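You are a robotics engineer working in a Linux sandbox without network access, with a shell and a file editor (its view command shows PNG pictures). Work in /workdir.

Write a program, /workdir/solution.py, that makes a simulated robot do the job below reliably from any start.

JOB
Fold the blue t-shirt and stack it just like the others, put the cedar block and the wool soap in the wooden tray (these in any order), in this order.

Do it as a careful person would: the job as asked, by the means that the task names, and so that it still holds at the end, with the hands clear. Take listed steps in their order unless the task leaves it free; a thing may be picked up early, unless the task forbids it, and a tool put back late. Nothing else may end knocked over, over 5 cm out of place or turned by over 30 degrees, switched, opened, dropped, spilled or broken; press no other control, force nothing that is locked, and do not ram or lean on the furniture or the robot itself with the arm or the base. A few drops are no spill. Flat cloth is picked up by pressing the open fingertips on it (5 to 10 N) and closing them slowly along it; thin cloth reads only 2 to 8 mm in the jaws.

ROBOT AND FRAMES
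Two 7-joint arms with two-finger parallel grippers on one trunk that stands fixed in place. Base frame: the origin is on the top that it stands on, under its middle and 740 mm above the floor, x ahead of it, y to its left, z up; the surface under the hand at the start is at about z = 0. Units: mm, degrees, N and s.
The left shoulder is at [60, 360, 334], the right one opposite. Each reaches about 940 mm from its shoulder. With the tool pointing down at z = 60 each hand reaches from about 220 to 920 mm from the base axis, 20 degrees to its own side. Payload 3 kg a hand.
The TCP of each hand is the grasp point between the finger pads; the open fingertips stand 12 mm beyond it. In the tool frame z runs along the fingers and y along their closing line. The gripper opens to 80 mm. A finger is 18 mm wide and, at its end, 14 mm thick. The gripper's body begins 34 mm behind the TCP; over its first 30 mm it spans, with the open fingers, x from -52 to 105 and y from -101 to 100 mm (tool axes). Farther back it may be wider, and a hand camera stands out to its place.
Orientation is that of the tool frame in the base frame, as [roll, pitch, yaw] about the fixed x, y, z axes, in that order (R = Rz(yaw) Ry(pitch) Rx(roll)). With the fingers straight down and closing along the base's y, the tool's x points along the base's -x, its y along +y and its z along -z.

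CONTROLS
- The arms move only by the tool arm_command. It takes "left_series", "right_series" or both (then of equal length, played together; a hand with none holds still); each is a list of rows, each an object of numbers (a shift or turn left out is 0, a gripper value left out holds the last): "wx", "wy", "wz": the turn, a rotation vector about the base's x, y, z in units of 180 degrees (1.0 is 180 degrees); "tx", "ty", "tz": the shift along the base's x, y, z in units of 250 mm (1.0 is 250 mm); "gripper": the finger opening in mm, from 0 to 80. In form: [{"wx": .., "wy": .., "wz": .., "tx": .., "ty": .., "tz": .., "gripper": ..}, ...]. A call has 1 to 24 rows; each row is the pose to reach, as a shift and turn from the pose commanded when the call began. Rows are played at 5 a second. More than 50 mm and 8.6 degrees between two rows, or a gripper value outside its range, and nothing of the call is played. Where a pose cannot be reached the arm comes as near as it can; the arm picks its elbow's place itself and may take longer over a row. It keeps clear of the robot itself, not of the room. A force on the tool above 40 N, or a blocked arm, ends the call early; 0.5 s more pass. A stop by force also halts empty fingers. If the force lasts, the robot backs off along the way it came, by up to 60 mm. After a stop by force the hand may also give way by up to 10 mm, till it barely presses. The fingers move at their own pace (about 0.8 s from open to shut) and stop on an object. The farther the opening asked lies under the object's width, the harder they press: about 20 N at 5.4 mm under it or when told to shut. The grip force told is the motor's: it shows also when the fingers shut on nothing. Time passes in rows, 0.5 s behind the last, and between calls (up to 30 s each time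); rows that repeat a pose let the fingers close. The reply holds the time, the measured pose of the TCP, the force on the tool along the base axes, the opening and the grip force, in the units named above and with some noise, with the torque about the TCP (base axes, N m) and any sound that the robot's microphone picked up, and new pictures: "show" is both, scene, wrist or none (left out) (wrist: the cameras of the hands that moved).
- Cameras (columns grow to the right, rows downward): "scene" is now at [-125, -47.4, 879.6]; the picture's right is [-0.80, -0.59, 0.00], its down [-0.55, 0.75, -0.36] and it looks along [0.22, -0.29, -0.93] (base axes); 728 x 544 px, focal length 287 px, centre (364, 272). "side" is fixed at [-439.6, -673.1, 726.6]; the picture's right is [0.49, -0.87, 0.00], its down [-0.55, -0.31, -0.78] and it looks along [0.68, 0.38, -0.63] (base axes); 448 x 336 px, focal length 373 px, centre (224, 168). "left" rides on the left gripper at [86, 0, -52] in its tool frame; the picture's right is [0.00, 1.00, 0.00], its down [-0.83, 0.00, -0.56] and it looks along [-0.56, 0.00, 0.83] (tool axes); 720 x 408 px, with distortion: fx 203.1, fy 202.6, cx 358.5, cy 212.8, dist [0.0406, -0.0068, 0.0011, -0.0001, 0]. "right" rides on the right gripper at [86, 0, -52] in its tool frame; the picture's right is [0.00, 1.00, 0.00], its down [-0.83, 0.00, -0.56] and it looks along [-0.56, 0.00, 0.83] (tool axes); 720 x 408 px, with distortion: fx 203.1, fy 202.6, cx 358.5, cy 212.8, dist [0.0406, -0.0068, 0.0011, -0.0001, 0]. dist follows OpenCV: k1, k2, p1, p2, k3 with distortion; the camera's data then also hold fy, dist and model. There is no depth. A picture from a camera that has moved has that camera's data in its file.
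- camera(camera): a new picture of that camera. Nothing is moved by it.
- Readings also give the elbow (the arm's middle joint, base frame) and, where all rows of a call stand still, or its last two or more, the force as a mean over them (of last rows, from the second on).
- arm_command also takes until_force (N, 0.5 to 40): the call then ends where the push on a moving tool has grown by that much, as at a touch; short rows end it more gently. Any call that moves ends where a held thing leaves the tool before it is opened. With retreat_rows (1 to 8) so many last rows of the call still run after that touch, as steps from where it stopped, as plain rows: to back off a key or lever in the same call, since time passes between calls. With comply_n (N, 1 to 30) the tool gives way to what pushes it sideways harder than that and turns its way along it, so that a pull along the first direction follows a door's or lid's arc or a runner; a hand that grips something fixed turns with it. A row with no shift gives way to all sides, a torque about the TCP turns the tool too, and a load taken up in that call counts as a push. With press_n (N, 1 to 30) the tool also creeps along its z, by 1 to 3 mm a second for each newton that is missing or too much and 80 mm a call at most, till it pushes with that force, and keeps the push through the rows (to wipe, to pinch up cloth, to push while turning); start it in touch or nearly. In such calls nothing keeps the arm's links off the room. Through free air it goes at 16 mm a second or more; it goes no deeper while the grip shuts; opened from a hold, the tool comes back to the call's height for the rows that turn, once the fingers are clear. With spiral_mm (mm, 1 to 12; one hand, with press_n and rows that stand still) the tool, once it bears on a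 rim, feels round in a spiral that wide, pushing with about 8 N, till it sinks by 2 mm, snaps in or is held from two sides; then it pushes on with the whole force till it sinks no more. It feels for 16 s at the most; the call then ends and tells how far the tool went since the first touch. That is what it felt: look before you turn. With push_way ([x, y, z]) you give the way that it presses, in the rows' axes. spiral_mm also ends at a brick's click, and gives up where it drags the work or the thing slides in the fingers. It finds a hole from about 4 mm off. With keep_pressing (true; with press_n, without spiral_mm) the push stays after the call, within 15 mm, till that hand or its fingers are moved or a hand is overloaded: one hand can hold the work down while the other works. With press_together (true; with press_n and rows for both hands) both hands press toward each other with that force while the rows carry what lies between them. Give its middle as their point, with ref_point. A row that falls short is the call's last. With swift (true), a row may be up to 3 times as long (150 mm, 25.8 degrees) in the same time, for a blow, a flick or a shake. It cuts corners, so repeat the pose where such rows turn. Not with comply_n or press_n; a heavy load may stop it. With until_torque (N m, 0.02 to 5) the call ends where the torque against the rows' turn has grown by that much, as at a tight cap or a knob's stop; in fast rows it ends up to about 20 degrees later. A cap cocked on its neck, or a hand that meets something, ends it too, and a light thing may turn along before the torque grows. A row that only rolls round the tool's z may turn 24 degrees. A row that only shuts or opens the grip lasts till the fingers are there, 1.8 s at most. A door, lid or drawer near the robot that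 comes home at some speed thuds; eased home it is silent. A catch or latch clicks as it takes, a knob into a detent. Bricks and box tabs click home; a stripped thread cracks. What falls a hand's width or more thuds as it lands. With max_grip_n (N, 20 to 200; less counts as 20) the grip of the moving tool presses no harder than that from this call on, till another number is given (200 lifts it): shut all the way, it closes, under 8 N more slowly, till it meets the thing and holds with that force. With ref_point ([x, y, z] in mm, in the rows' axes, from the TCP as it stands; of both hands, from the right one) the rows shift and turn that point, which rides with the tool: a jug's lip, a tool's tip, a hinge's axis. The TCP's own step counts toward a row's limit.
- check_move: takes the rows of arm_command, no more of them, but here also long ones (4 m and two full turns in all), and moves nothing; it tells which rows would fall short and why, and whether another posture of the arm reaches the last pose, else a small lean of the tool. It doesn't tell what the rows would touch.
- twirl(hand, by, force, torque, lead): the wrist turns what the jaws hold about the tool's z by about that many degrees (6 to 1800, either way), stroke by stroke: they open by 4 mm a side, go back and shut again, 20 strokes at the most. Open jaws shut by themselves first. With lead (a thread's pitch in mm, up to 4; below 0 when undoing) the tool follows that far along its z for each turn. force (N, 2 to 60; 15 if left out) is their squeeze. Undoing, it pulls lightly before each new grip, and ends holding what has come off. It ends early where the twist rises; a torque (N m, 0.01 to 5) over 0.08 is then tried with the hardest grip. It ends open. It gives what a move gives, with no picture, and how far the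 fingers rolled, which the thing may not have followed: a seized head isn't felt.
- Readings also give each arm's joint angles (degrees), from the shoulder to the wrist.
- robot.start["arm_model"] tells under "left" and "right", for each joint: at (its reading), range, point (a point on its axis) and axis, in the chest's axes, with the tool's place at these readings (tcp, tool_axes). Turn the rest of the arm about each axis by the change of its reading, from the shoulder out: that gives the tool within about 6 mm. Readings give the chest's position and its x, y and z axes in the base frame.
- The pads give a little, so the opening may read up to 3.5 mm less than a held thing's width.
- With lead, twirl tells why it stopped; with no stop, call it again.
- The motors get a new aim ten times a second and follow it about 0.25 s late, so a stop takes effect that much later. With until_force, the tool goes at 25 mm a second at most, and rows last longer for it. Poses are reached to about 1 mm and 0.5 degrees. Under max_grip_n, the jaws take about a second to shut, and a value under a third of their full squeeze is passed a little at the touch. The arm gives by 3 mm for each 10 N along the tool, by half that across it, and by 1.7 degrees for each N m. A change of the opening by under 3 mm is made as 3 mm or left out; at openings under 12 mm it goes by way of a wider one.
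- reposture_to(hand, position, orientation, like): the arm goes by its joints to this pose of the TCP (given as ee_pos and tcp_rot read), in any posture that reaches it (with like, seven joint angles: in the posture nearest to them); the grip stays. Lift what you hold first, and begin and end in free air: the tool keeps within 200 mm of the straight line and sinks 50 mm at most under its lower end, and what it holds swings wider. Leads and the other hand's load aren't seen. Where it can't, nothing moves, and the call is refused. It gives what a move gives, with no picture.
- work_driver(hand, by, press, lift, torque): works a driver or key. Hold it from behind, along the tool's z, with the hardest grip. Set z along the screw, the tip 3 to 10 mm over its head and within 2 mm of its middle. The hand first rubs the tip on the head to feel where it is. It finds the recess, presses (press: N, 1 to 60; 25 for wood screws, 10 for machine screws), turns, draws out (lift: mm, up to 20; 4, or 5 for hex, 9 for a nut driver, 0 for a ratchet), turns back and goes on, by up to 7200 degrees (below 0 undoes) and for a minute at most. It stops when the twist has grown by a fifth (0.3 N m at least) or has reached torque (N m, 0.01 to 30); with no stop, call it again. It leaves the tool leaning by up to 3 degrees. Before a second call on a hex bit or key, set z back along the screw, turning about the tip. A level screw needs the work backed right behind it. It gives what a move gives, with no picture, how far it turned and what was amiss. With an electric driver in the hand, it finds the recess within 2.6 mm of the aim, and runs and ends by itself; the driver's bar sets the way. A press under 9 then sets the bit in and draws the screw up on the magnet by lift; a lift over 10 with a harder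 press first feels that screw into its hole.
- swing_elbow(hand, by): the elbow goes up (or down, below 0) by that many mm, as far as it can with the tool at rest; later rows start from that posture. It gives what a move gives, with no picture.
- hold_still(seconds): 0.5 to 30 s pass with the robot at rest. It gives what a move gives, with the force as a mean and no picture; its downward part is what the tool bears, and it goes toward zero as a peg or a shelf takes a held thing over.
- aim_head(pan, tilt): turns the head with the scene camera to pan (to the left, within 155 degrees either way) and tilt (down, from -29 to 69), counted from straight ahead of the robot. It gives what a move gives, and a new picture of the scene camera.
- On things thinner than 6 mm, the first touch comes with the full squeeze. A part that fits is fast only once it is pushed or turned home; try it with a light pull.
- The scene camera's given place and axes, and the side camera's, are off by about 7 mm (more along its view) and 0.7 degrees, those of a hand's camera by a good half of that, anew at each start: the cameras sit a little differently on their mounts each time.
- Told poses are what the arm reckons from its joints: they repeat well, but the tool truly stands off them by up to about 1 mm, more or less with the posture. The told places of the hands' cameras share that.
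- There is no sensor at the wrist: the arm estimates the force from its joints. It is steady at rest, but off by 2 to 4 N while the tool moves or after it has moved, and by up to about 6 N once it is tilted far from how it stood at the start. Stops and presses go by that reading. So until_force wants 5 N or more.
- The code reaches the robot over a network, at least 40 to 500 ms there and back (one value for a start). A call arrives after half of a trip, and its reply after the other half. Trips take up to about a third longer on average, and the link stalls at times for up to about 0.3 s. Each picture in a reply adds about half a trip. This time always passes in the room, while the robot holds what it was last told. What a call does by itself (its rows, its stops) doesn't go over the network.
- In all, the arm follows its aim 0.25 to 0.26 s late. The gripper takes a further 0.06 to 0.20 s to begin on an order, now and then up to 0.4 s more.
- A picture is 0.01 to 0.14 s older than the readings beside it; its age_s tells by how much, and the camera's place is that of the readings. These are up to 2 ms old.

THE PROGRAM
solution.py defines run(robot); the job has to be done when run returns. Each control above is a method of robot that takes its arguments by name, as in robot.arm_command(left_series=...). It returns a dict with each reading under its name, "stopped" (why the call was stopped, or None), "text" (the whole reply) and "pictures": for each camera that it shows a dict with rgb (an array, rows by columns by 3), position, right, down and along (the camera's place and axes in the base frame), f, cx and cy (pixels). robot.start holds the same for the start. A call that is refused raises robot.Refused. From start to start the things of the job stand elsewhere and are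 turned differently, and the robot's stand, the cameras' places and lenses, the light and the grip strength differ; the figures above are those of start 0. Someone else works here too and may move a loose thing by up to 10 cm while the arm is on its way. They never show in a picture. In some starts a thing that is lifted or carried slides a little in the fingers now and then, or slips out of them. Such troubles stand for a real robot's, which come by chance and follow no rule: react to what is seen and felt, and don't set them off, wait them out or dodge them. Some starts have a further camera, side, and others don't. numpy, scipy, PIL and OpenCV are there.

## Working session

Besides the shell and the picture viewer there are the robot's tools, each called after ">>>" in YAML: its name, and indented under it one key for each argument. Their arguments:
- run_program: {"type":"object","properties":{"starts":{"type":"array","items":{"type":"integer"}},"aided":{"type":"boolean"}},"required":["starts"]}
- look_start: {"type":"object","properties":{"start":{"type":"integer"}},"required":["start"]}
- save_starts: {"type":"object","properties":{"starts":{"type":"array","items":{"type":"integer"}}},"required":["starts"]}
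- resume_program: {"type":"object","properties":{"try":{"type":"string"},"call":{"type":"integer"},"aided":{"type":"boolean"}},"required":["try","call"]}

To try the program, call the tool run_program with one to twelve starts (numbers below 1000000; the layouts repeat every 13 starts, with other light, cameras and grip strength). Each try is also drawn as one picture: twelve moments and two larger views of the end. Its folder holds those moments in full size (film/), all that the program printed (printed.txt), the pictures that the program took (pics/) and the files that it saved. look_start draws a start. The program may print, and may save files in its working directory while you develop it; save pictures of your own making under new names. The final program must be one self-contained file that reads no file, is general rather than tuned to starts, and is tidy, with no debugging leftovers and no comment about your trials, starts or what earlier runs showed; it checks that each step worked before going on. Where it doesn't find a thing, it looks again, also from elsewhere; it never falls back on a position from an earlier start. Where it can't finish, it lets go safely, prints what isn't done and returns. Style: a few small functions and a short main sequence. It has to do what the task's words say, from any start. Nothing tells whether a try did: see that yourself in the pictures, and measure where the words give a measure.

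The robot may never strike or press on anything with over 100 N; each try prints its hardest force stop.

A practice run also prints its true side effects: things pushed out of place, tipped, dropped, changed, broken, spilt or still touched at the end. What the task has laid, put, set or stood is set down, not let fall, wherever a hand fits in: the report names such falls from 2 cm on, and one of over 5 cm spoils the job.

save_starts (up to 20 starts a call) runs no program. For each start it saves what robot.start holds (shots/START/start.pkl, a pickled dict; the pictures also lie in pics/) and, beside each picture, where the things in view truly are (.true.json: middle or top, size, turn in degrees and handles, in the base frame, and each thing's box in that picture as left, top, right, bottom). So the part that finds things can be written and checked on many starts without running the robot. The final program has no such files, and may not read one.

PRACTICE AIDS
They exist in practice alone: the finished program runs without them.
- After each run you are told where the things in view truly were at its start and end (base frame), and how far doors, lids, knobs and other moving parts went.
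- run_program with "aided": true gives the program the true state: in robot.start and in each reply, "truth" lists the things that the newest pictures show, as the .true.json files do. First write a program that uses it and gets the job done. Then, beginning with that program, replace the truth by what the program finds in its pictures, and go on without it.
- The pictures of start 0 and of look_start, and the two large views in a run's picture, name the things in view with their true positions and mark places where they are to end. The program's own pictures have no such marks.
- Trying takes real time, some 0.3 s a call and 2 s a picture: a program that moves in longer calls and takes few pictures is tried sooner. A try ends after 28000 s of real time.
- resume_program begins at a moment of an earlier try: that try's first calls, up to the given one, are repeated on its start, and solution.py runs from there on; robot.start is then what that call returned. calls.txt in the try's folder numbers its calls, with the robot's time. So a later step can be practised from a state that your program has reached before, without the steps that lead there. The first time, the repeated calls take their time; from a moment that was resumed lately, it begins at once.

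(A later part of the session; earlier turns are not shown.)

```bash
cd /workdir && cmp solution.py dev/final_v2.py && echo same && wc solution.py && ls
```

```text
same
  989  5646 45778 solution.py
__pycache__
dev
pics
runs
shots
solution.py
src
start0
```

```bash
cd /workdir && sed -n 1,420p solution.py
```

```text
"""Folds the blue t-shirt, stacks it on the pile, then puts the block and the soap in the tray."""
import contextlib
import math

import cv2
import numpy as np
from scipy.spatial.transform import Rotation

HANDS = ("left", "right")
SIDE = {"left": 1, "right": -1}
TABLE = (-50, 740, -830, 560)       # x and y limits of the table top
BASES = {"left": (60, 360), "right": (60, -360)}
X_MAX = 643                         # farthest TCP at which the gripper's body clears the back wall
PINCH_Z = 14                        # TCP height at which the fingertips press on flat cloth


class Trouble(Exception):
    """A step did not work."""


# ---------------------------------------------------------------- geometry

def length(vector):
    return np.linalg.norm(vector, axis=-1)


def unit(vector):
    return np.asarray(vector, float) / max(length(vector), 1e-9)


def heading(vector):
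    return math.degrees(math.atan2(vector[1], vector[0]))


def toward(degrees):
    return np.array([math.cos(math.radians(degrees)), math.sin(math.radians(degrees))])


def across(vector):
    return np.array([-vector[1], vector[0]])


def nearest_turn(yaw, wanted, period=180):
    return wanted + (yaw - wanted + period / 2) % period - period / 2


def down(yaw=0.0, lean=0.0, roll=0.0):
    """Fingers down, closing across `yaw`; they lean toward `yaw`, and roll to its left."""
    return Rotation.from_euler("ZXY", [yaw, roll, 180 - lean], degrees=True)


def reaches(hand, spots):
    far = length(np.asarray(spots) - BASES[hand])
    x, y = np.moveaxis(spots, -1, 0)
    return (far > 275) & (far < 790) & (x > 140) & (x < X_MAX + 25) & (np.abs(y) < 650)


class Frame:
    """A place and a direction on the table."""

    def __init__(self, centre, yaw):
        self.centre, self.yaw = np.asarray(centre, float), yaw
        self.axes = np.array([toward(yaw), toward(yaw + 90)])

    def world(self, points):
        return self.centre + np.asarray(points, float) @ self.axes

    def local(self, points):
        return (points - self.centre) @ self.axes.T


# ---------------------------------------------------------------- arms

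def roomy(hand, place):
    """The place, shifted ahead where the arm would have to fold up too tightly."""
    x, y, z = place
    return [max(x, BASES[hand][0] + math.sqrt(max(320 ** 2 - (y - BASES[hand][1]) ** 2, 0))), y, z]


def posture(hand, place, turn):
    """Rough joint angles for a pose, with the elbow up and swung away from the other arm."""
    offset, side = np.subtract(place[:2], BASES[hand]), SIDE[hand]
    bearing, yaw = heading(offset), heading(turn.apply([-1, 0, 0]))
    swing = np.interp(side * place[1], (120, 300), (28, 0))
    shoulder = np.interp(length(offset), (280, 760), (-22, 52)) - (place[2] - 135) / 9
    elbow = np.interp(length(offset), (280, 520, 760), (172, 134, 69))
    return [float(angle) for angle in (-side * bearing - swing, shoulder, swing, elbow, -swing * shoulder / 45,
                                       180 - shoulder - elbow, side * (yaw - bearing))]


class Arms:
    """Moves the hands through poses given in the base frame."""

    def __init__(self, robot):
        self.robot = robot
        self.reading = robot.start
        self.aim = {hand: self.pose(hand) for hand in HANDS}

    def call(self, control, **arguments):
        try:
            return getattr(self.robot, control)(**arguments)
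        except self.robot.Refused as refusal:
            raise Trouble(str(refusal))

    def pose(self, hand):
        turn = Rotation.from_euler("xyz", self.reading[hand + "_tcp_rot"], degrees=True)
        return np.array(self.reading[hand + "_ee_pos"], float), turn

    def at(self, hand):
        return self.aim[hand][0].copy()

    def width(self, hand):
        return self.reading[hand + "_grip_width"]

    def row(self, hand, place, turn, grip):
        shift = (np.asarray(place, float) - self.aim[hand][0]) / 250
        spin = (turn * self.aim[hand][1].inv()).as_rotvec() / math.pi
        row = dict(zip(("tx", "ty", "tz", "wx", "wy", "wz"), map(float, [*shift, *spin])))
        return row if grip is None else dict(row, gripper=float(grip))

    def play(self, paths, **options):
        """Plays equally long lists of (place, turn, grip); tells whether they ran to their end."""
        for first in range(0, len(next(iter(paths.values()))), 24):
            parts = {hand: path[first:first + 24] for hand, path in paths.items()}
            series = {hand + "_series": [self.row(hand, *pose) for pose in part]
                      for hand, part in parts.items()}
            self.reading = self.call("arm_command", **series, **options)
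            arrived = not self.reading["stopped"]
            for hand, part in parts.items():
                place, turn = self.pose(hand)
                arrived &= bool(length(place - part[-1][0]) < 10 and (turn * part[-1][1].inv()).magnitude() < 0.08)
            for hand, part in parts.items():
                self.aim[hand] = (np.array(part[-1][0], float), part[-1][1]) if arrived else self.pose(hand)
            if not arrived:
                return False
        return True

    def move(self, ways, step=45, **options):
        """Goes straight from waypoint to waypoint; each is (place[, turn[, grip]])."""
        paths = {hand: [] for hand in ways}
        now = {hand: self.aim[hand] for hand in ways}
        for goals in zip(*ways.values()):
            legs = {}
            for hand, goal in zip(ways, goals):
                place, turn, grip = (*goal, None, None)[:3]
                turn = now[hand][1] if turn is None else turn
                legs[hand] = (np.asarray(place, float) - now[hand][0],
                              (turn * now[hand][1].inv()).as_rotvec(), grip)
            count = max(max(length(shift) / step, length(spin) / 0.14) for shift, spin, _ in legs.values())
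            count = max(1, math.ceil(count))
            for hand, (shift, spin, grip) in legs.items():
                place, turn = now[hand]
                paths[hand] += [(place + shift * part, Rotation.from_rotvec(spin * part) * turn, grip)
                                for part in np.arange(1, count + 1) / count]
                now[hand] = paths[hand][-1][:2]
        return self.play(paths, **options)

    def go(self, ways, step=45, **options):
        if not self.move(ways, step, **options):
            raise Trouble("a move was cut short: %s" % (self.reading["stopped"] or "out of reach"))

    def grip(self, hands, opening):
        self.move({hand: [(self.at(hand), None, opening)] for hand in hands})

    def travel(self, hand, place, turn):
        """Goes by the joints to a pose in free air."""
        self.reading = self.call("reposture_to", hand=hand, position=[float(value) for value in place],
                                 orientation=turn.as_euler("xyz", degrees=True).tolist(),
                                 like=posture(hand, place, turn))
        self.aim[hand] = self.pose(hand)

    def park(self, *hands):
        """Raises and opens the hands, and brings each to its own side."""
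        rises = {}
        for hand in hands:
            x, y, z = roomy(hand, self.at(hand))
            if z < 150 or self.width(hand) < 75:
                rises[hand] = [([x, y, z + 10],), ([x, y, max(z + 10, 160)], None, 80)]
        if rises:
            self.move(rises)
        for hand in hands:
            home = np.array([430, 480 * SIDE[hand], 300])
            if self.at(hand)[1] * SIDE[hand] > 560 or abs(self.reading[hand + "_joint angles"][2]) > 85:
                self.move({hand: [(home,)]})
            elif length(self.at(hand) - home) < 5:
                continue
            self.travel(hand, home, down())

    def clear(self):
        """Lowers whatever the hands hold, lets it go and parks them."""
        ways = {hand: [([*self.at(hand)[:2], 60],)] for hand in HANDS
                if 0.6 < self.width(hand) < 12 and self.at(hand)[2] > 70}
        if ways:
            self.move(ways, step=30)
        self.move({hand: [(self.at(hand), None, min(self.width(hand) + 20, 80))] for hand in HANDS})
        self.park(*HANDS)

    def look(self, hand, place, lean):
        """A picture from the hand's camera, which looks straight down at a lean of -34."""
        self.travel(hand, place, down(0, lean))
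        return self.call("camera", camera=hand)["pictures"][hand]


# ---------------------------------------------------------------- seeing

def project(picture, points):
    offset = points - picture["position"]
    depth = np.maximum(offset @ picture["along"], 1e-3)
    x, y = offset @ picture["right"] / depth, offset @ picture["down"] / depth
    k1, k2, p1, p2, k3 = picture.get("dist", [0] * 5)
    r2 = np.minimum(x * x + y * y, 6)
    scale = 1 + k1 * r2 + k2 * r2 ** 2 + k3 * r2 ** 3
    u = x * scale + 2 * p1 * x * y + p2 * (r2 + 2 * x * x)
    v = y * scale + p1 * (r2 + 2 * y * y) + 2 * p2 * x * y
    return u * picture["f"] + picture["cx"], v * picture.get("fy", picture["f"]) + picture["cy"]


def disc(radius):
    return cv2.getStructuringElement(cv2.MORPH_ELLIPSE, (2 * int(radius) + 1,) * 2)


def around(centre, reach):
    (x_low, y_low), (x_high, y_high) = np.subtract(centre, reach), np.add(centre, reach)
    return x_low, x_high, y_low, y_high


def sample(picture, area, z, cell):
    """The points of a grid on the level plane at height z, and the picture's colours there."""
    x, y = np.meshgrid(np.arange(area[0], area[1], cell), np.arange(area[2], area[3], cell), indexing="ij")
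    u, v = project(picture, np.dstack([x, y, np.full_like(x, z)]))
    smooth = cv2.GaussianBlur(picture["rgb"].astype(np.float32), (0, 0), 0.7)
    return np.dstack([x, y]), cv2.remap(smooth, u.astype(np.float32), v.astype(np.float32), cv2.INTER_LINEAR)


def wood_colour(picture, area):
    """The colour of what has the prevailing tint in this area of the table."""
    rgb = sample(picture, area, 0, 6.0)[1].reshape(-1, 3)
    rgb = rgb[rgb.min(axis=1) > 12]
    if len(rgb) < 50:
        raise Trouble("the table is not in sight")
    tint = np.log(rgb[:, :2] / rgb[:, 2:])
    return np.median(rgb[np.argsort(length(tint - np.median(tint, axis=0)))[:len(rgb) // 2]], axis=0)


class View:
    """A picture laid onto the level plane at height z, its colours relative to those of the wood."""

    def __init__(self, picture, z, area=TABLE, cell=2.0, wood=TABLE):
        self.cell, self.origin = cell, np.array([area[0], area[2]], float)
        self.xy, rgb = sample(picture, area, z, cell)
        self.red, self.green, self.blue = np.moveaxis(rgb / wood_colour(picture, wood) + 0.02, 2, 0)

    def pixels(self, points):
        return np.round((np.asarray(points) - self.origin) / self.cell)[..., ::-1].astype(np.int32)

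    def cells(self, points):
        return tuple(np.clip(self.pixels(points)[:, ::-1], 0, np.subtract(self.red.shape, 1)).T)

    def draw(self, *outlines):
        mask = np.zeros(self.red.shape, np.uint8)
        for outline in outlines:
            cv2.fillPoly(mask, [self.pixels(outline)], 1)
        return mask > 0

    def patch(self, mask, least):
        """The outline of the largest patch in the mask, or None if that is under `least` mm2."""
        contours, _ = cv2.findContours(mask.astype(np.uint8), cv2.RETR_EXTERNAL, cv2.CHAIN_APPROX_NONE)
        largest = max(contours, key=cv2.contourArea, default=None)
        if largest is None or cv2.contourArea(largest) * self.cell ** 2 < least:
            return None
        return largest[:, 0, ::-1] * self.cell + self.origin

    def match(self, weight, size, depth, margin, yaws):
        """The rectangle in which `weight`, to `depth` from its edge, most exceeds that in a margin round it."""
        reach = math.ceil((length(size) / 2 + margin) / self.cell)
        grid = np.dstack(np.mgrid[-reach:reach + 1, -reach:reach + 1]) * self.cell
        centres = self.xy[reach:-reach, reach:-reach].reshape(-1, 2)
        found = []
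        for yaw in yaws:
            beyond = (np.abs(Frame((0, 0), yaw).local(grid)) - np.array(size) / 2).max(axis=2)
            inner, outer = (np.clip(np.minimum(beyond - low, high - beyond) / self.cell + 0.5, 0, 1)
                            for low, high in ((-depth, 0), (0, margin)))
            kernel = inner / inner.sum() - outer / outer.sum()
            response = cv2.matchTemplate(weight.astype(np.float32), kernel.astype(np.float32), cv2.TM_CCORR)
            found.append((response.max(), Frame(centres[response.argmax()], yaw)))
        return max(found, key=lambda pair: pair[0])

    def is_blue(self):
        return (self.blue > 1.6 * self.green) & (self.blue > 2 * self.red) & (self.green > 0.95 * self.red)

    def is_cloth(self):
        return self.blue > 1.6 * self.red

    def is_white(self):
        return (self.blue > 1.27 * self.red) & (self.green > 0.75) & (self.green < 1.6 * self.red)

    def is_cedar(self):
        return np.clip((0.87 - self.green / self.red) / 0.14, 0, 1) * (self.blue < 0.92 * self.red) * (self.red > 0.2)

    def is_soap(self):
        """Bluer than the wood, and no part of anything dark or broad."""
        pale = (self.blue > 1.12 * self.red) & (self.blue > 1.07 * self.green) & (self.blue > 0.7)
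        pale = self.closed(pale & ~self.broad(self.red < 0.62, 9), 3)
        return pale & ~self.broad(pale, 28)

    def broad(self, mask, radius):
        """The parts of the mask into which a disc of this radius fits, and a margin round them."""
        core = cv2.erode(mask.astype(np.uint8), disc(radius / self.cell))
        return cv2.dilate(core, disc(1.3 * radius / self.cell)) > 0

    def closed(self, mask, radius):
        return cv2.morphologyEx(mask.astype(np.uint8), cv2.MORPH_CLOSE, disc(radius / self.cell)) > 0

    def dark_lines(self):
        """How much darker than its surroundings the wood is."""
        wood = 1 - cv2.dilate(self.is_cloth().astype(np.float32), disc(4 / self.cell))
        shade, blur = np.log(self.red), lambda image: cv2.GaussianBlur(image, (0, 0), 8 / self.cell)
        return np.clip(blur(shade * wood) / (blur(wood) + 1e-6) - shade, -0.1, 0.1) * wood

    def with_print(self, cloth):
        """The cloth together with the white print on it."""
        cloth = self.broad(cloth, self.cell)
        return cloth | self.closed(cloth, 16) & (self.blue > 1.27 * self.red)


class Shirt:
    """A shirt as seen from above."""

    def __init__(self, view, outline):
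        self.view, self.outline = view, outline
        self.mask = view.draw(outline)
        self.points = view.xy[self.mask]
        self.centre = self.points.mean(axis=0)
        inner = cv2.erode(self.mask.astype(np.uint8), disc(6 / view.cell)) > 0
        self.printed = view.xy[inner & view.is_white()]
        self.print_area = len(self.printed) * view.cell ** 2

    def core(self):
        """A spot near the middle that lies well within the cloth."""
        depth = cv2.distanceTransform(self.mask.astype(np.uint8), cv2.DIST_L2, 3)[self.mask] * self.view.cell
        return self.points[np.argmax(10 * np.minimum(depth, 35) - length(self.points - self.centre))]

    def farthest_from(self, point):
        return self.outline[np.argmax(length(self.outline - point))]

    def inside(self, tip, radius=42):
        """A spot to pinch, a little way in from a tip of the outline."""
        return self.points[length(self.points - tip) < radius].mean(axis=0)


def see_shirt(arms, first=(510, 0, 420), z=5):
    """Finds the blue shirt with the left hand's camera."""
    arms.park("right", "left")
    for place in (first, (330, 0, 450), (450, 250, 450), (450, -200, 450)):
        view = View(arms.look("left", place, -22), z)
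        outline = view.patch(view.with_print(view.is_blue()), 8000)
        if outline is not None:
            arms.park("left")
            return Shirt(view, outline)
    raise Trouble("the blue shirt is not in sight")


# ---------------------------------------------------------------- holding cloth

def holding(arms, hands):
    return all(arms.width(hand) > 0.6 for hand in hands)


def abreast(middle, span, z, yaw=0, roll=0):
    """Poses of both hands side by side across `yaw`, their cameras outward."""
    return {hand: ([*Frame(middle, yaw).world((0, SIDE[hand] * span / 2)), z],
                   down(yaw - 90 * SIDE[hand], 0, roll * SIDE[hand])) for hand in HANDS}


def together(*stages):
    return {hand: [stage[hand] for stage in stages] for hand in HANDS}


def pinch(arms, spots, opening=46, heights=(PINCH_Z,)):
    """Presses the open fingertips on the cloth and shuts them; spots: hand -> (xy, turn)."""
    arms.go({hand: [([*xy, heights[0] + 110], turn, opening), ([*xy, heights[0] + 35],)]
             for hand, (xy, turn) in spots.items()})
    for z in heights:
        arms.move({hand: [([*xy, z], None, opening)] * 2 for hand, (xy, _) in spots.items()}, step=14)
        arms.grip(spots, 0)
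        if holding(arms, spots):
            return
        arms.move({hand: [(arms.at(hand) + [0, 0, 10], None, opening)] * 4 for hand in spots})
    raise Trouble("the fingers shut on nothing")


def scoop(arms, spots, z=PINCH_Z - 0.5, opening=42):
    """One finger pins the cloth, the other sweeps its edge in; spots: hand -> (xy, turn, outward)."""
    def pose(hand, gap, rise=0):
        xy, turn, outward = spots[hand]
        x, y = xy + outward * ((gap + 3) / 2 - deeper)
        return [min(x, X_MAX), y, max(z - deeper / 6, PINCH_Z - 0.5) + rise], turn, gap

    for deeper in (0, 7, 14):
        for hand in () if deeper else spots:
            place, turn, _ = pose(hand, opening, 120)
            arms.travel(hand, roomy(hand, place), turn)
        arms.go({hand: [pose(hand, opening + deeper, 35)] * 2 for hand in spots})
        arms.go({hand: [pose(hand, opening + deeper)] * 2 for hand in spots}, step=14)
        arms.play({hand: [pose(hand, gap) for gap in np.linspace(opening + deeper, 0, 7)[1:]] for hand in spots})
        spots = {hand: spot for hand, spot in spots.items() if not holding(arms, [hand])}
        if not spots:
            return
    raise Trouble("the fingers missed the cloth's edge")


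def let_go(arms, ways, sweep=30, opening=18):
    """Opens a little, waits for the fingers and draws each hand off along its way, which lays the edge flat."""
    steps = [(3, 0, 10)] * 3 + [(8, 0, opening - 4), (sweep, 0, opening - 4), (sweep, 34, opening - 4)]
    arms.move({hand: [(np.minimum(arms.at(hand) + [*(way * far), up], [X_MAX, np.inf, np.inf]), None,
                       min(arms.width(hand) + gap, 80)) for far, up, gap in steps]
               for hand, way in ways.items()}, step=20)


def check_hold(arms, hands=HANDS):
```

```bash
cd /workdir && sed -n 420,990p solution.py
```

```text
def check_hold(arms, hands=HANDS):
    if not holding(arms, hands):
        raise Trouble("the shirt slipped out")


# ---------------------------------------------------------------- opening the shirt out

# Half of a t-shirt's outline as (across, up from the hem): hem, armpit, sleeve, shoulder, collar.
HALF_SHIRT = np.array([(0, 0), (160, 0), (160, 262), (196, 258), (238, 340), (140, 398), (48, 445), (0, 432)], float)
SHIRT = np.vstack([HALF_SHIRT, HALF_SHIRT[-2:0:-1] * (-1, 1)])


def trail(arms, hand, side):
    """Hangs the shirt from the hand and draws it out across the table; gives where the held spot ends."""
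    x, y, z = arms.at(hand)
    arms.go({hand: [([max(x, 260), y, max(z, 260)],), ([420, -110 * side, 560], down())]})
    low = 12 + 4 * min(arms.width(hand), 12)
    arms.go({hand: [([420, -110 * side, 480],), ([420, 240 * side, 60 + low],), ([420, 280 * side, low],)]})
    check_hold(arms, [hand])
    let_go(arms, {hand: np.array([0, side])})
    return [np.array([420, 300 * side])]


def drag_out(arms, hand, spot, yaw, side, **how):
    pinch(arms, {hand: (spot, down(nearest_turn(yaw, -30 * SIDE[hand])))}, **how)
    return trail(arms, hand, side)


def spread(arms, spots, widest, drop, opening=46):
    """Lifts the shirt by two spots, pulls it taut and lays it down away from the robot; gives where they end."""
    right, left = sorted(spots, key=lambda spot: spot[1])
    middle, span, yaw = (left + right) / 2, length(left - right), heading(left - right) - 90
    pinch(arms, {hand: (place[:2], turn) for hand, (place, turn) in abreast(middle, span, 0, yaw).items()}, opening)
    top, span = drop + 50, min(span - 15, widest - 40)
    arms.move(together(abreast(middle, span, 120, yaw), abreast((400, 0), span, top)))
    if holding(arms, HANDS) and not arms.move(together(abreast((400, 0), widest, top)), until_force=6):
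        widest = length(arms.at("left") - arms.at("right")) - 14
    for hand, other in (HANDS, HANDS[::-1]):
        if holding(arms, [hand]) and not holding(arms, [other]):
            arms.park(other)
            return trail(arms, hand, SIDE[hand])
    start = (633 - drop, 0)
    arms.go(together(abreast((400, 0), widest, top), abreast(start, widest, top), abreast(start, widest, top)))
    check_hold(arms)
    arms.go(together(abreast(start, widest, drop), abreast((563, 0), widest, 65), abreast((608, 0), widest, 20)),
            step=35)
    let_go(arms, dict.fromkeys(HANDS, np.array([1, 0])))
    return [np.array([626, side * widest / 2]) for side in (1, -1)]


def fold_fit(shirt, held):
    """Finds by which two points a t-shirt that lies like this was held, and where its outline then is."""
    middle, span = np.mean(held, axis=0), length(held[0] - held[1])
    ring = np.vstack([SHIRT, SHIRT[:1]])
    along = np.r_[0, np.cumsum(length(np.diff(ring, axis=0)))]
    stops = np.union1d(along[:-1], np.arange(0, along[-1], 35))
    holds = np.c_[np.interp(stops, along, ring[:, 0]), np.interp(stops, along, ring[:, 1])]
    behind = shirt.view.xy[..., 0] < middle[0] + 10
    best = (0, None, None)
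    for a in holds[holds[:, 0] >= 0]:
        for b in holds[np.abs(length(holds - a) - span - 20) < 65]:
            for sign in (1, -1):
                flat = (SHIRT - (a + b) / 2) @ np.c_[across(unit(b - a)), unit(b - a) * sign]
                mask = shirt.view.draw(middle + flat, middle + flat * (-1, 1)) & behind
                score = (mask & shirt.mask).sum() / (mask | shirt.mask).sum()
                if score > best[0]:
                    best = (score, middle + np.c_[-np.abs(flat[:, 0]), flat[:, 1]], np.array([a, b]))
    return best


def spot_near(shirt, guess, outward):
    """A spot to pinch at the tip of the outline that lies near `guess` and points outward."""
    offset = shirt.outline - guess
    return shirt.inside(shirt.outline[np.argmax(offset @ unit(outward) - length(offset) ** 2 / 160)])


def free_tip(shirt, held):
    """A tip of the outline that is pointed, within reach and far from where the shirt was held."""
    tips = shirt.outline[::2]
    bulk = np.array([(length(shirt.points[::4] - tip) < 60).sum() for tip in tips]) * 4 * shirt.view.cell ** 2
    near = reaches("left", tips) | reaches("right", tips)
    return tips[np.argmax(length(tips[:, None] - held).min(axis=1) - bulk / 40 + 1000 * near)]


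def can_spread(spots):
    right, left = sorted(spots, key=lambda spot: spot[1])
    return length(left - right) > 240 and left[1] - right[1] > 120 and reaches("left", left) and reaches("right", right)


def pull_further(arms, shirt, held):
    """One pull toward the shirt lying flat: by a diagonal, by the sleeves, then by the hem."""
    score, outline, holds = fold_fit(shirt, held) if len(held) == 2 else (0, None, None)
    if score > 0.7:
        sleeves = [spot_near(shirt, outline[tip], outline[tip] - outline[pit]) for tip, pit in ((4, 2), (10, 12))]
        hem = [spot_near(shirt, outline[tip], unit(outline[tip] - outline[0]) + unit(outline[tip] - outline[pit]))
               + 10 * unit(outline[tip] - outline[pit]) for tip, pit in ((1, 2), (13, 12))]
        by_sleeves, by_hem = holds[:, 1].min() > 200, holds[:, 1].max() < 90
        if (by_sleeves or by_hem) and by_sleeves != (shirt.print_area > 3000):
            return drag_out(arms, "left", max(sleeves, key=lambda spot: spot[1]), 0, -1)
        if by_sleeves and can_spread(hem):      # a small bite keeps the hem from rolling over
            return spread(arms, hem, length(hem[0] - hem[1]) + 28, 443, opening=34)
        if can_spread(sleeves):
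            return spread(arms, sleeves, 462, 330)
    tip = free_tip(shirt, held)
    ends = [tip, shirt.farthest_from(tip)]
    spots = [shirt.inside(end) for end in ends]
    if len(held) == 1 and length(ends[0] - ends[1]) > 440 and can_spread(spots):
        return spread(arms, spots, 482, 330)
    hand = max(HANDS, key=lambda hand: (reaches(hand, tip), SIDE[hand] * (tip - shirt.centre)[1]))
    return drag_out(arms, hand, spots[0], heading(tip - spots[0]), SIDE[hand])


def loosen(arms, shirt):
    """Takes the top layer of a heap, so that the rest falls open."""
    spot = see_shirt(arms, (min(shirt.centre[0] + 80, 500), max(shirt.centre[1], -200), 330), 30).core()
    hand = "left" if reaches("left", spot) else "right"
    return drag_out(arms, hand, spot, -60 * SIDE[hand], SIDE[hand], opening=70, heights=(72, 45, 17, PINCH_Z))


def open_out(arms):
    """Gets the shirt to lie flat and face down, its hem away from the robot."""
    shirt, held = see_shirt(arms, (380, -40, 420)), []
    for _ in range(24):
        try:
            held = pull_further(arms, shirt, held) if held else loosen(arms, shirt)
        except Trouble:
            arms.clear()
            held = []
        shirt = see_shirt(arms)
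        if len(held) == 2 and Layout(shirt).is_flat():
            return Layout(shirt)
    raise Trouble("the shirt could not be laid flat")


# ---------------------------------------------------------------- folding

FOLDED_WIDTH = 180
END_SPAN, END_HOLD = 138, 44        # how far apart the hands take the end of the band, and how far in
COLLAR_X = 663                      # how far ahead the collar may come in the last fold


class Layout:
    """A shirt that lies lengthwise ahead of the robot; its frame is at the middle of the far end."""

    def __init__(self, shirt, stretch=(40, 200)):
        self.shirt, self.frame = shirt, Frame(shirt.centre, 0)
        for _ in range(3):
            u, v = self.frame.local(shirt.points).T
            end = np.median([u[np.abs(v - across_) < 5].max(initial=0) for across_ in range(-60, 61, 10)])
            rows = end - np.arange(*stretch, 10)
            bands = [v[np.abs(u - row) < 5] for row in rows]
            edges = np.array([(band.min(), band.max()) if band.size else (0, 0) for band in bands])
            slope, middle = np.polyfit(rows - end, edges.mean(axis=1), 1)
            self.frame = Frame(self.frame.world((end, middle)), self.frame.yaw + math.degrees(math.atan(slope)))
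        self.widths = edges[:, 1] - edges[:, 0]
        self.outline = self.frame.local(shirt.outline)
        self.length = -self.outline[:, 0].min()

    def sleeve(self, side):
        """The outermost point beside the chest."""
        upper = self.outline[self.outline[:, 0] < -0.5 * self.length]
        return upper[np.argmax(upper @ (-0.3, side))]

    def has_sleeves_out(self):
        return all(self.sleeve(side)[1] * side > 200 for side in (1, -1))

    def is_even(self, shortest, longest):
        """Whether it is a straight band of a folded shirt's width, with nothing sticking out."""
        width = np.median(self.widths)
        return (shortest < self.length < longest and abs(width - FOLDED_WIDTH - 3) < 18
                and np.abs(self.widths - width).max() < 18 and np.abs(self.outline[:, 1]).max() < width / 2 + 12)

    def collar_offset(self):
        """How far beside the middle the darker half-round of the collar lies at the far end."""
        view, rim = self.shirt.view, np.array([toward(angle) for angle in range(100, 261, 5)])

        def contrast(centre):
            inner, outer = (view.cells(self.frame.world(centre + rim * radii)) for radii in ((55, 48), (69, 62)))
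            return np.clip(np.log(view.blue[outer] / view.blue[inner]), -0.12, 0.12) @ self.shirt.mask[outer]

        return max(((u, v) for u in range(-12, 13, 6) for v in range(-48, 49, 3)), key=contrast)[1]

    def shows_chest(self):
        """Whether the print and the collar lie on top and in the middle."""
        return (self.shirt.print_area > 2500 and abs(self.frame.local(self.shirt.printed)[:, 1].mean()) < 18
                and abs(self.collar_offset()) < 20)

    def is_flat(self):
        """Whether it lies open, face down and straight ahead."""
        return (self.shirt.print_area < 600 and abs(self.frame.yaw) < 9 and abs(self.frame.centre[1]) < 75
                and self.length > 408 and 290 < self.widths.min() and self.widths.max() < 345)


def arc(start, end, count, steepness):
    """Points on an arch from start to end."""
    rise = steepness * length(np.subtract(end, start)[:2])
    return [start + np.subtract(end, start) * (1 - math.cos(angle)) / 2 + [0, 0, rise * math.sin(angle)]
            for angle in np.linspace(0, math.pi, count + 1)[1:]]


def fold_over(arms, ends, count, steepness):
    """Carries what the hands hold over an arch to these places; tells whether they got there."""
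    arrived = arms.play({hand: [(place, arms.aim[hand][1], None) for place in arc(arms.at(hand), end, count, steepness)]
                         for hand, end in ends.items()})
    check_hold(arms)
    return arrived


def draw_sleeves(arms, flat):
    """Draws the sleeves out from under the body by their upper corners."""
    def beside(hand, u, v):
        return flat.frame.world((u, v * SIDE[hand]))

    tips = {hand: flat.sleeve(SIDE[hand]) for hand in HANDS}
    outward = {hand: flat.frame.axes[1] * SIDE[hand] for hand in HANDS}
    scoop(arms, {hand: (beside(hand, u + 8, max(abs(v) - 22, 150)), down(flat.frame.yaw), outward[hand])
                 for hand, (u, v) in tips.items()}, opening=36)
    arms.go({hand: [([*arms.at(hand)[:2], 22],)] for hand in HANDS}, step=12)
    arms.move({hand: [([*beside(hand, 113 - flat.length, 219), 22],)] for hand in HANDS}, step=12, until_force=7)
    arms.move({hand: [([*arms.at(hand)[:2], 17],)] for hand in HANDS}, step=12)
    let_go(arms, outward, sweep=20)


def fold_side(arms, shirt, flat, near):
    """Folds one side in: its own hand takes the sleeve, the other the hem. Gives the shirt as it then lies."""
    side, far = SIDE[near], HANDS[near == "left"]
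    frame, mirror = flat.frame, np.array([1, side])
    outline = frame.local(shirt.outline) * mirror
    upper = outline[outline[:, 0] < -flat.length / 2]
    row = upper[np.argmax(upper @ (-0.3, 1)), 0] + 20
    pads = {hand: np.array([u, outline[np.abs(outline[:, 0] - u) < 6, 1].max() - 24])
            for hand, u in ((near, row), (far, -22))}
    outward = frame.axes[1] * side
    scoop(arms, {hand: (frame.world(pad * mirror), down(frame.yaw), outward) for hand, pad in pads.items()})
    slack = {near: 9, far: 5}       # the hem will lie underneath, so it is made a little narrower
    ends = {hand: [*frame.world((u, FOLDED_WIDTH + slack[hand] - v) * mirror), 24] for hand, (u, v) in pads.items()}
    fold_over(arms, ends, 14, 0.4)
    for hand in (far, near):
        arms.go({hand: [(ends[hand],)]}, step=20)
        let_go(arms, {hand: -outward}, opening=26)
        arms.park(hand)
    shirt = see_shirt(arms)
    if abs((frame.local(shirt.outline) * mirror)[:, 1].max() - FOLDED_WIDTH / 2) > 35:
        raise Trouble("a side is not folded in")
    return shirt


def take_end(arms, frame, u, z, roll=0):
    """Takes the near end of a folded band with both hands; the inner fingers stand at u."""
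    scoop(arms, {hand: (place[:2], turn, -frame.axes[0]) for hand, (place, turn)
                 in abreast(frame.world((u, 0)), END_SPAN, 0, frame.yaw, roll).items()}, z, END_HOLD + 2)


def fold_in_half(arms, band):
    """Draws the band in by its shoulders, to leave room at the wall, and lays them over onto the hem."""
    beyond = 54 + 0.7 * max(438 - band.length, 0)       # a short band gets a longer top layer
    take_end(arms, band.frame, END_HOLD - band.length, 14.5, 4)
    frame = Frame(band.frame.world((min(COLLAR_X - beyond - band.frame.centre[0], 0), 0)), band.frame.yaw)
    arms.go(together(abreast(frame.world((END_HOLD - band.length, 0)), END_SPAN, 24, frame.yaw)), step=12)
    landing = abreast(frame.world((beyond - END_HOLD, 0)), END_SPAN, 36, frame.yaw)
    if not fold_over(arms, {hand: place for hand, (place, _) in landing.items()}, 18, 0.26):
        raise Trouble("the last fold was cut short")
    let_go(arms, dict.fromkeys(HANDS, frame.axes[0]), opening=26)


def see_packet(arms):
    return Layout(see_shirt(arms, (530, 0, 300), 20), (45, 180))


def lay_flat(arms):
    """Gives the layout of the shirt once it lies open, with its sleeves out."""
    flat = open_out(arms)
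    for _ in range(2):
        draw_sleeves(arms, flat)
        flat = Layout(see_shirt(arms))
        if not flat.is_flat():
            break
        if flat.has_sleeves_out():
            return flat
    raise Trouble("the shirt does not lie flat")


def fold(arms):
    """Leaves the shirt folded on the table, chest up, the collar away from the robot."""
    flat = lay_flat(arms)
    shirt = flat.shirt
    for hand in HANDS:
        shirt = fold_side(arms, shirt, flat, hand)
    band = Layout(shirt, (40, 360))
    if not band.is_even(400, 460):
        raise Trouble("the sides are not folded in evenly")
    fold_in_half(arms, band)
    packet = see_packet(arms)
    if not (packet.is_even(198, 240) and packet.shows_chest()):
        raise Trouble("the shirt is not folded neatly")


# ---------------------------------------------------------------- the tray and the pile

TRAY_INSIDE = np.array([258, 288])
TRAY_RIM, TRAY_FLOOR, PILE_TOP = 22, 6, 48
TRAY_LANE = 286                     # x at which the tray passes between the right arm's base and the shirt
TRAY_Y_MIN, HAND_Y_MIN = -630, -720  # how near to the side wall the tray is set, and the hand on it goes


def see_tray(arms, near):
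    """Finds the tray by the cloth in it and by its rim."""
    for shift in ((60, 0), (100, 60), (160, 260), (300, 60)):
        arms.park("right")
        picture = arms.look("right", [*np.clip(np.add(near, shift), (0, -630), (500, 60)), 330], -26)
        view = View(picture, PILE_TOP, around(near, 175 + length(shift)))
        cloth = view.with_print(view.is_cloth())
        outline = view.patch(cloth & ~view.is_blue(), 20000)
        outline = view.patch(cloth, 20000) if outline is None else outline
        if outline is None:
            continue
        view = View(picture, TRAY_RIM, around(outline.mean(axis=0), 265))
        lines = view.dark_lines()
        score, tray = max((view.match(lines, TRAY_INSIDE * scale, 5, 5, range(-15, 16))
                           for scale in np.arange(0.94, 1.04, 0.015)), key=lambda pair: pair[0])
        if score > 0.04:
            return tray
    raise Trouble("the tray is not in sight")


def slide_tray(arms, tray, way):
    """Takes the tray by its far wall, beside the pile, and slides it through the frames of the way."""
    wall = TRAY_INSIDE[0] / 2 + 3
    hold = (wall, max(-92, *(HAND_Y_MIN - frame.world((wall, 0))[1] for frame in (tray, *way))))

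    def pose(frame, z=TRAY_RIM + 2):
        return [*frame.world(hold), z], down(frame.yaw + 90)

    arms.travel("right", *pose(tray, 200))
    arms.go({"right": [(*pose(tray, 55), 30)]})
    if arms.move({"right": [pose(tray)]}, step=12, until_force=10):
        arms.grip(["right"], 0)
        if 1 < arms.width("right") < 10:
            arms.move({"right": [pose(stop) for stop in way]}, step=14)
    arms.grip(["right"], 24)
    arms.move({"right": [([*arms.at("right")[:2], 180],)]})


def move_tray(arms, tray, goal):
    """Slides the tray along its lane till it is seen to stand at the goal."""
    for _ in range(4):
        lane = [(TRAY_LANE, np.clip(y, TRAY_Y_MIN, -170)) for y in (tray.centre[1], goal[1])]
        stops = [*lane, goal] if length(tray.centre - goal) > 110 else [goal]
        slide_tray(arms, tray, [Frame(stop, 0) for stop in stops])
        tray = see_tray(arms, arms.at("right")[:2] + (-130, 90))
        if length(tray.centre - goal) < 11:
            return tray
    raise Trouble("the tray could not be slid to its place")


def extents(arms, tray, z, *kinds):
    """The least and the greatest coordinates of the cloth of each kind in the tray."""
    arms.park("right")
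    view = View(arms.look("left", [*tray.world((70, 36)), 330], -22), z, around(tray.centre, 172), 1.5)
    arms.park("left")
    outlines = [view.patch(view.with_print(kind(view)), 15000) for kind in kinds]
    if any(outline is None for outline in outlines):
        raise Trouble("no shirt lies in the tray")
    return [np.percentile(tray.local(outline), (1.5, 98.5), axis=0) for outline in outlines]


def draw_onto(arms, packet, pile):
    """Draws the folded shirt by its fold up onto the pile, whose frame is at its middle."""
    start = Frame(packet.frame.world((-packet.length, 0)), packet.frame.yaw)
    take_end(arms, start, 30, 18)
    end = 33 - packet.length / 2
    stages = [abreast(pile.world((u, 0)), END_SPAN, PILE_TOP + z, pile.yaw, roll)
              for u, z, roll in ((120, 60, 0), (20, 60, -5), (end + 26, 45, -12), (end, 26, -12))]
    arms.go(together(abreast(start.world((15, 0)), END_SPAN, 75, start.yaw), *stages), step=15)
    check_hold(arms)
    let_go(arms, dict.fromkeys(HANDS, -pile.axes[0]), opening=34)
    arms.park("left", "right")


def stack(arms, tray):
    """Stacks the folded shirt that lies behind the tray; tells whether its edges meet the pile's."""
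    try:
        pile = extents(arms, tray, PILE_TOP - 8, View.is_cloth)[0]
        draw_onto(arms, see_packet(arms), Frame(tray.world(pile.mean(axis=0)), tray.yaw))
        blue, whole = extents(arms, see_tray(arms, tray.centre), PILE_TOP + 20, View.is_blue, View.is_cloth)
        return np.abs(blue - pile).max() < 19 and np.abs(blue - whole).max() < 14
    except Trouble:
        arms.clear()
        return False


def lift_off(arms, tray):
    """Hangs the shirt from the left hand, clear of the tray."""
    spot = see_shirt(arms, (380, 0, 420), PILE_TOP).centre
    floor = PILE_TOP * (np.abs(tray.local(spot)) < TRAY_INSIDE / 2 + 25).all()
    pinch(arms, {"left": (spot, down(-50))}, 70, (floor + 30, floor + PINCH_Z))
    arms.go({"left": [([max(spot[0], 280), spot[1], 380],), ([430, 330, 560], down())]})


def stack_in_tray(arms, home):
    """Slides the tray up to the folded shirt, stacks the shirt, and slides the tray back."""
    packet = see_packet(arms)
    x, y = packet.shirt.outline[:, 0].min(), packet.frame.world((-packet.length, 0))[1]
    tray = move_tray(arms, see_tray(arms, home), (min(x - 177, TRAY_LANE), np.clip(y, -10, 10) - 36))
    try:
        if stack(arms, tray):
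            return True
        lift_off(arms, tray)
        return False
    finally:
        move_tray(arms, see_tray(arms, tray.centre), home)


# ---------------------------------------------------------------- the block and the soap

THINGS = {"cedar block": (np.array([50, 30]), View.is_cedar), "wool soap": (np.array([56, 36]), View.is_soap)}
LEAST_SCORE = {"cedar block": 0.38, "wool soap": 0.56}
THING_TOP, THING_HOLD = 20, 20
STRIP, STRIP_REACH = -103, (129, 41)    # where across the tray the free strip beside the pile runs; half its size
SLOTS = {"cedar block": -45, "wool soap": 45}
ASIDE = {"cedar block": (545, -550), "wool soap": (545, -670)}


def things_in(picture, near, reach, floor=0):
    """The things that lie within reach of a place."""
    view = View(picture, floor + THING_TOP - 2, around(near, np.add(reach, 70)), 1.5, around(near, reach))
    within = (np.abs(view.xy - near) < reach).all(axis=2)
    found = {name: view.match(kind(view) * within, size, 20, 8, np.arange(0, 180, 5))
             for name, (size, kind) in THINGS.items()}
    return {name: frame for name, (score, frame) in found.items() if score > LEAST_SCORE[name]}


def lean_at(spot, least):
    """The nearer to its base the right hand works, the more it has to lean."""
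    return np.interp(length(np.subtract(spot, BASES["right"])), (170, 320), (-40, -least))


def see_things(arms, name, near):
    """Finds the named thing, then looks at it from close above; gives all that this look shows."""
    for place in (near, (400, -480), (550, -650), (400, -300), (330, -660)):
        arms.park("right")
        for z, reach in ((260, 190), (130, 120), (130, 120)):
            lean = lean_at(place, 14)
            x = min(place[0] - z * math.tan(math.radians(lean + 14)), 600)
            found = things_in(arms.look("right", [x, max(place[1], -700), z], lean), place, reach)
            if name not in found:
                break
            if z == 130 and length(found[name].centre - place) < 20:
                return found
            place = found[name].centre
    raise Trouble("the %s is not in sight" % name)


def ends_are_free(thing, size, others):
    """Whether neither the other thing nor the arm's base keeps the fingers from the thing's ends."""
    tips = thing.world([(size[0] / 2 + 18, 0), (-size[0] / 2 - 18, 0)])
    base = np.abs(thing.local(BASES["right"]))
    return (length(base) > 245 or base[1] > base[0]) and not any(
        (np.abs(frame.local(tips)) < THINGS[name][0] / 2 + 14).all(axis=1).any() for name, frame in others.items())


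def pick(arms, name, near, least_lean=7):
    """Takes the thing by its ends, else by its sides; gives the hand's lean."""
    for _ in range(3):
        found = see_things(arms, name, near)
        thing, size = found.pop(name), THINGS[name][0]
        axis = 0 if ends_are_free(thing, size, found) else 1
        near, lean, opening = thing.centre, lean_at(thing.centre, least_lean), min(size[axis] + 26, 80)
        turn = down(nearest_turn(thing.yaw + 90 - 90 * axis, -20), lean)
        hold = np.array([*near, THING_HOLD])
        above = hold - turn.apply([0, 0, 95])
        arms.go({"right": [(above + [0, 0, 20], turn, opening), (above,)]})
        if arms.move({"right": [(hold,)]}, step=12, until_force=10):
            arms.grip(["right"], 0)
            if abs(arms.width("right") - size[axis] + 1) < 6:
                return lean
        arms.grip(["right"], opening)
        arms.move({"right": [(above,)]})
    raise Trouble("the %s could not be taken" % name)


def carry(arms, way, turn, floor):
    """Carries the held thing low along the way and sets it down; tells whether it got there."""
    width, z = arms.width("right"), THING_HOLD + TRAY_RIM + 9
    arrived = arms.move({"right": [([*arms.at("right")[:2], z],), *(([*stop, z], turn) for stop in way)]}, step=25)
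    held = arms.width("right") > width - 5
    if held:
        arms.move({"right": [([*arms.at("right")[:2], floor + THING_HOLD],)]}, step=10, until_force=7)
    arms.grip(["right"], min(width + 16, 80))
    arms.move({"right": [([*arms.at("right")[:2], 150],)]})
    return arrived and held


def set_aside(arms, name):
    """Takes the thing out of the tray's way."""
    near = (380, -470)
    for _ in range(5):
        lean = pick(arms, name, near)
        if carry(arms, [ASIDE[name]], down(0, lean), 0):
            return
        near = arms.at("right")[:2]
    raise Trouble("the %s could not be moved" % name)


def see_in_tray(arms, home):
    """Gives the tray's frame, and where in it the things lie that are on the free strip."""
    tray = see_tray(arms, home)
    picture = arms.look("right", [*tray.world((70, -50)), 220], -14)
    found = things_in(picture, tray.world((0, STRIP)), STRIP_REACH, TRAY_FLOOR)
    return tray, {name: tray.local(frame.centre) for name, frame in found.items()}


def put_in_tray(arms, name, home):
    """Sets the thing down on the free strip beside the pile."""
    near = ASIDE[name]
    tray, inside = see_in_tray(arms, home)
    for _ in range(5):
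        taken = next((place[0] for other, place in inside.items() if other != name), -SLOTS[name])
        along = np.clip(taken - math.copysign(90, taken), -76, 76)
        lean = pick(arms, name, near, 10)
        way = [tray.world(stop) for stop in ((350, 0), (250, STRIP), (along, STRIP))]
        carry(arms, way, down(tray.yaw - 90, lean), TRAY_FLOOR)
        near = np.maximum(arms.at("right")[:2], (300, -700))
        tray, inside = see_in_tray(arms, home)
        if name in inside:
            return
    raise Trouble("the %s is not in the tray" % name)


# ---------------------------------------------------------------- the job

def persist(tries, step, arms, *arguments):
    """Repeats a step till it works."""
    for _ in range(tries - 1):
        try:
            return step(arms, *arguments)
        except Trouble:
            arms.clear()
    return step(arms, *arguments)


def fold_and_stack(arms):
    """Gives the place where the tray then stands."""
    persist(6, fold, arms)
    for name in reversed(THINGS):
        persist(2, set_aside, arms, name)
    x, y = see_tray(arms, (150, -620)).centre
    home = np.array([x, y + np.clip(TRAY_Y_MIN - y, -15, 36)])
    for _ in range(3):
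        if stack_in_tray(arms, home):
            return home
        arms.park("right")
        trail(arms, "left", 1)
        persist(6, fold, arms)
    raise Trouble("the shirt does not lie squarely on the pile")


def run(robot):
    arms = Arms(robot)
    to_do = ["fold and stack the blue t-shirt", *("put the %s in the tray" % name for name in THINGS)]
    try:
        home = fold_and_stack(arms)
        to_do.pop(0)
        for name in THINGS:
            persist(2, put_in_tray, arms, name, home)
            to_do.pop(0)
    except Trouble as trouble:
        print("Not done, because %s: %s." % (trouble, "; ".join(to_do)))
    with contextlib.suppress(Trouble):
        arms.clear()
```

```bash
cd /workdir && ls runs | tail -15; ls runs/043* | head -40; cat dev/build.sh; cat src/x_all.py; cat src/z_debug.py
```

```text
042_start111
042_start93
042_start96
043_start112
043_start113
043_start114
043_start115
043_start116
043_start117
043_start118
043_start119
043_start120
043_start121
043_start122
043_start123
runs/043_start112:
calls.txt
film
film.png
pics
printed.txt
solution.py

runs/043_start113:
calls.txt
film
film.png
pics
printed.txt
solution.py

runs/043_start114:
calls.txt
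film
film.png
pics
printed.txt
solution.py

runs/043_start115:
calls.txt
film
film.png
pics
printed.txt
solution.py

runs/043_start116:
calls.txt
film
film.png
pics
printed.txt
solution.py

#!/bin/bash
cd /workdir && cat src/[a-w]_*.py src/$1.py src/z_debug.py > solution.py && python3 -m py_compile solution.py

TRACED = "pinch scoop drag_out trail spread fold_fit loosen draw_sleeves fold_side fold_in_half fold see_tray extents slide_tray move_tray draw_onto stack lift_off stack_in_tray things_in pick carry set_aside see_in_tray put_in_tray see_packet"
LIMIT = 1100


# ---- development only
import pickle as _pickle, traceback as _tb, time as _time
_log = open("log.txt", "w")
_print = print
def print(*a):
    _log.write(" ".join(str(x) for x in a) + "\n"); _log.flush()
np.set_printoptions(precision=1, suppress=True, legacy="1.25", linewidth=200)
def _i(v): return np.round(v).astype(int).tolist()
_LIMIT = globals().get("LIMIT", 1e9)
_S = dict(call=0, look=0, pts=[], depth=0)
def _fmt(v):
    if isinstance(v, (Arms, View)): return ""
    if isinstance(v, np.ndarray): return str(_i(v)) if v.size <= 6 else "arr"
    if isinstance(v, (float, np.floating)): return "%.3g" % v if abs(v) < 100 else "%.0f" % v
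    if isinstance(v, (tuple, list)): return "(" + ",".join(_fmt(x) for x in v[:8]) + ")"
    if isinstance(v, dict): return "pic" if "rgb" in v else "{" + ",".join("%s:%s" % (k, _fmt(x)) for k, x in v.items()) + "}"
    if isinstance(v, Rotation): return "R"
    if hasattr(v, "__dict__") and not callable(v):
        return type(v).__name__ + "<" + " ".join("%s=%s" % (k, _fmt(x)) for k, x in v.__dict__.items() if _fmt(x) not in ("", "arr")) + ">"
    return getattr(v, "__name__", str(v))
class _Proxy:
    def __init__(s, robot): s._r = robot; s.start = robot.start; s.Refused = robot.Refused
    def __getattr__(s, name):
        f = getattr(s._r, name)
        def call(**kw):
            _S["call"] += 1
            try: r = f(**kw)
            except Exception as e:
                print("    #%d %s REFUSED %s" % (_S["call"], name, str(e)[:200])); raise
            if name == "camera":
                t = r.get("truth")
                if isinstance(t, dict): t = t.get("things", t)
                _S["look"] += 1
                _pickle.dump(dict(pic=r["pictures"][kw["camera"]], truth=t, time=r.get("time"), notes=dict(pts=_S["pts"])), open("look%02d.pkl" % _S["look"], "wb"))
                _S["pts"] = []
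                print("LOOK", _S["look"], "#%d" % _S["call"], [(_i(x["own_corners"]), _i(x["neck"]), x["top_z"]) for x in t or [] if "blue" in x["name"]])
            elif "left_ee_pos" in r:
                hands = [h for h in HANDS if h + "_series" in kw or kw.get("hand") == h]
                print("    #%d %.0f" % (_S["call"], r["time"]), "" if name == "arm_command" else name, "STOP(%s)" % r["stopped"][:110] if r.get("stopped") else "",
                      *["%s %s w%.1f f%s" % (h[0], _i(r[h + "_ee_pos"]), r[h + "_grip_width"], _i(r[h + "_ft_force"])) + (" ODD %s" % _i(r[h + "_joint angles"]) if abs(r[h + "_joint angles"][2]) > 70 else " q%s" % _i(r[h + "_joint angles"])).replace(", ", ",") for h in hands])
                if r["time"] > _LIMIT: raise SystemError("time cap")
            return r
        return call
_play = Arms.play
def _dplay(self, paths, **options):
    ok = _play(self, paths, **options)
    if not ok and not ("until_force" in options and self.reading["stopped"]):
        print("    SHORT want", [_i(p[-1][0]) for p in paths.values()], [_i(self.reading[h + "_joint angles"]) for h in paths])
    return ok
Arms.play = _dplay
def _trace(f):
    def g(*a, **k):
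        if f.__name__ in ("pinch", "scoop"): _S["pts"] += [np.array(v[0][:2]) for v in a[1].values()]
        print(">", f.__name__, *[_fmt(x) for x in a], _fmt(k) if k else "")
        t = _time.process_time()
        try: r = f(*a, **k)
        except Trouble as e:
            print("< TROUBLE", f.__name__, e); raise
        if r is not None: print("<", f.__name__, _fmt(r))
        return r
    g.__name__ = f.__name__
    return g
for _n in TRACED.split():
    if _n in globals(): globals()[_n] = _trace(globals()[_n])
_run = run
def run(robot):
    try: _run(_Proxy(robot))
    except Exception: print(_tb.format_exc())
_li = Layout.__init__
def _dli(self, *a, **k):
    _li(self, *a, **k)
    print("  layout", _fmt(self.frame), "len %.0f" % self.length, "widths", _i(self.widths[::3]), "print", self.shirt.print_area, "sleeves", _i(self.sleeve(1)), _i(self.sleeve(-1)))
Layout.__init__ = _dli
```

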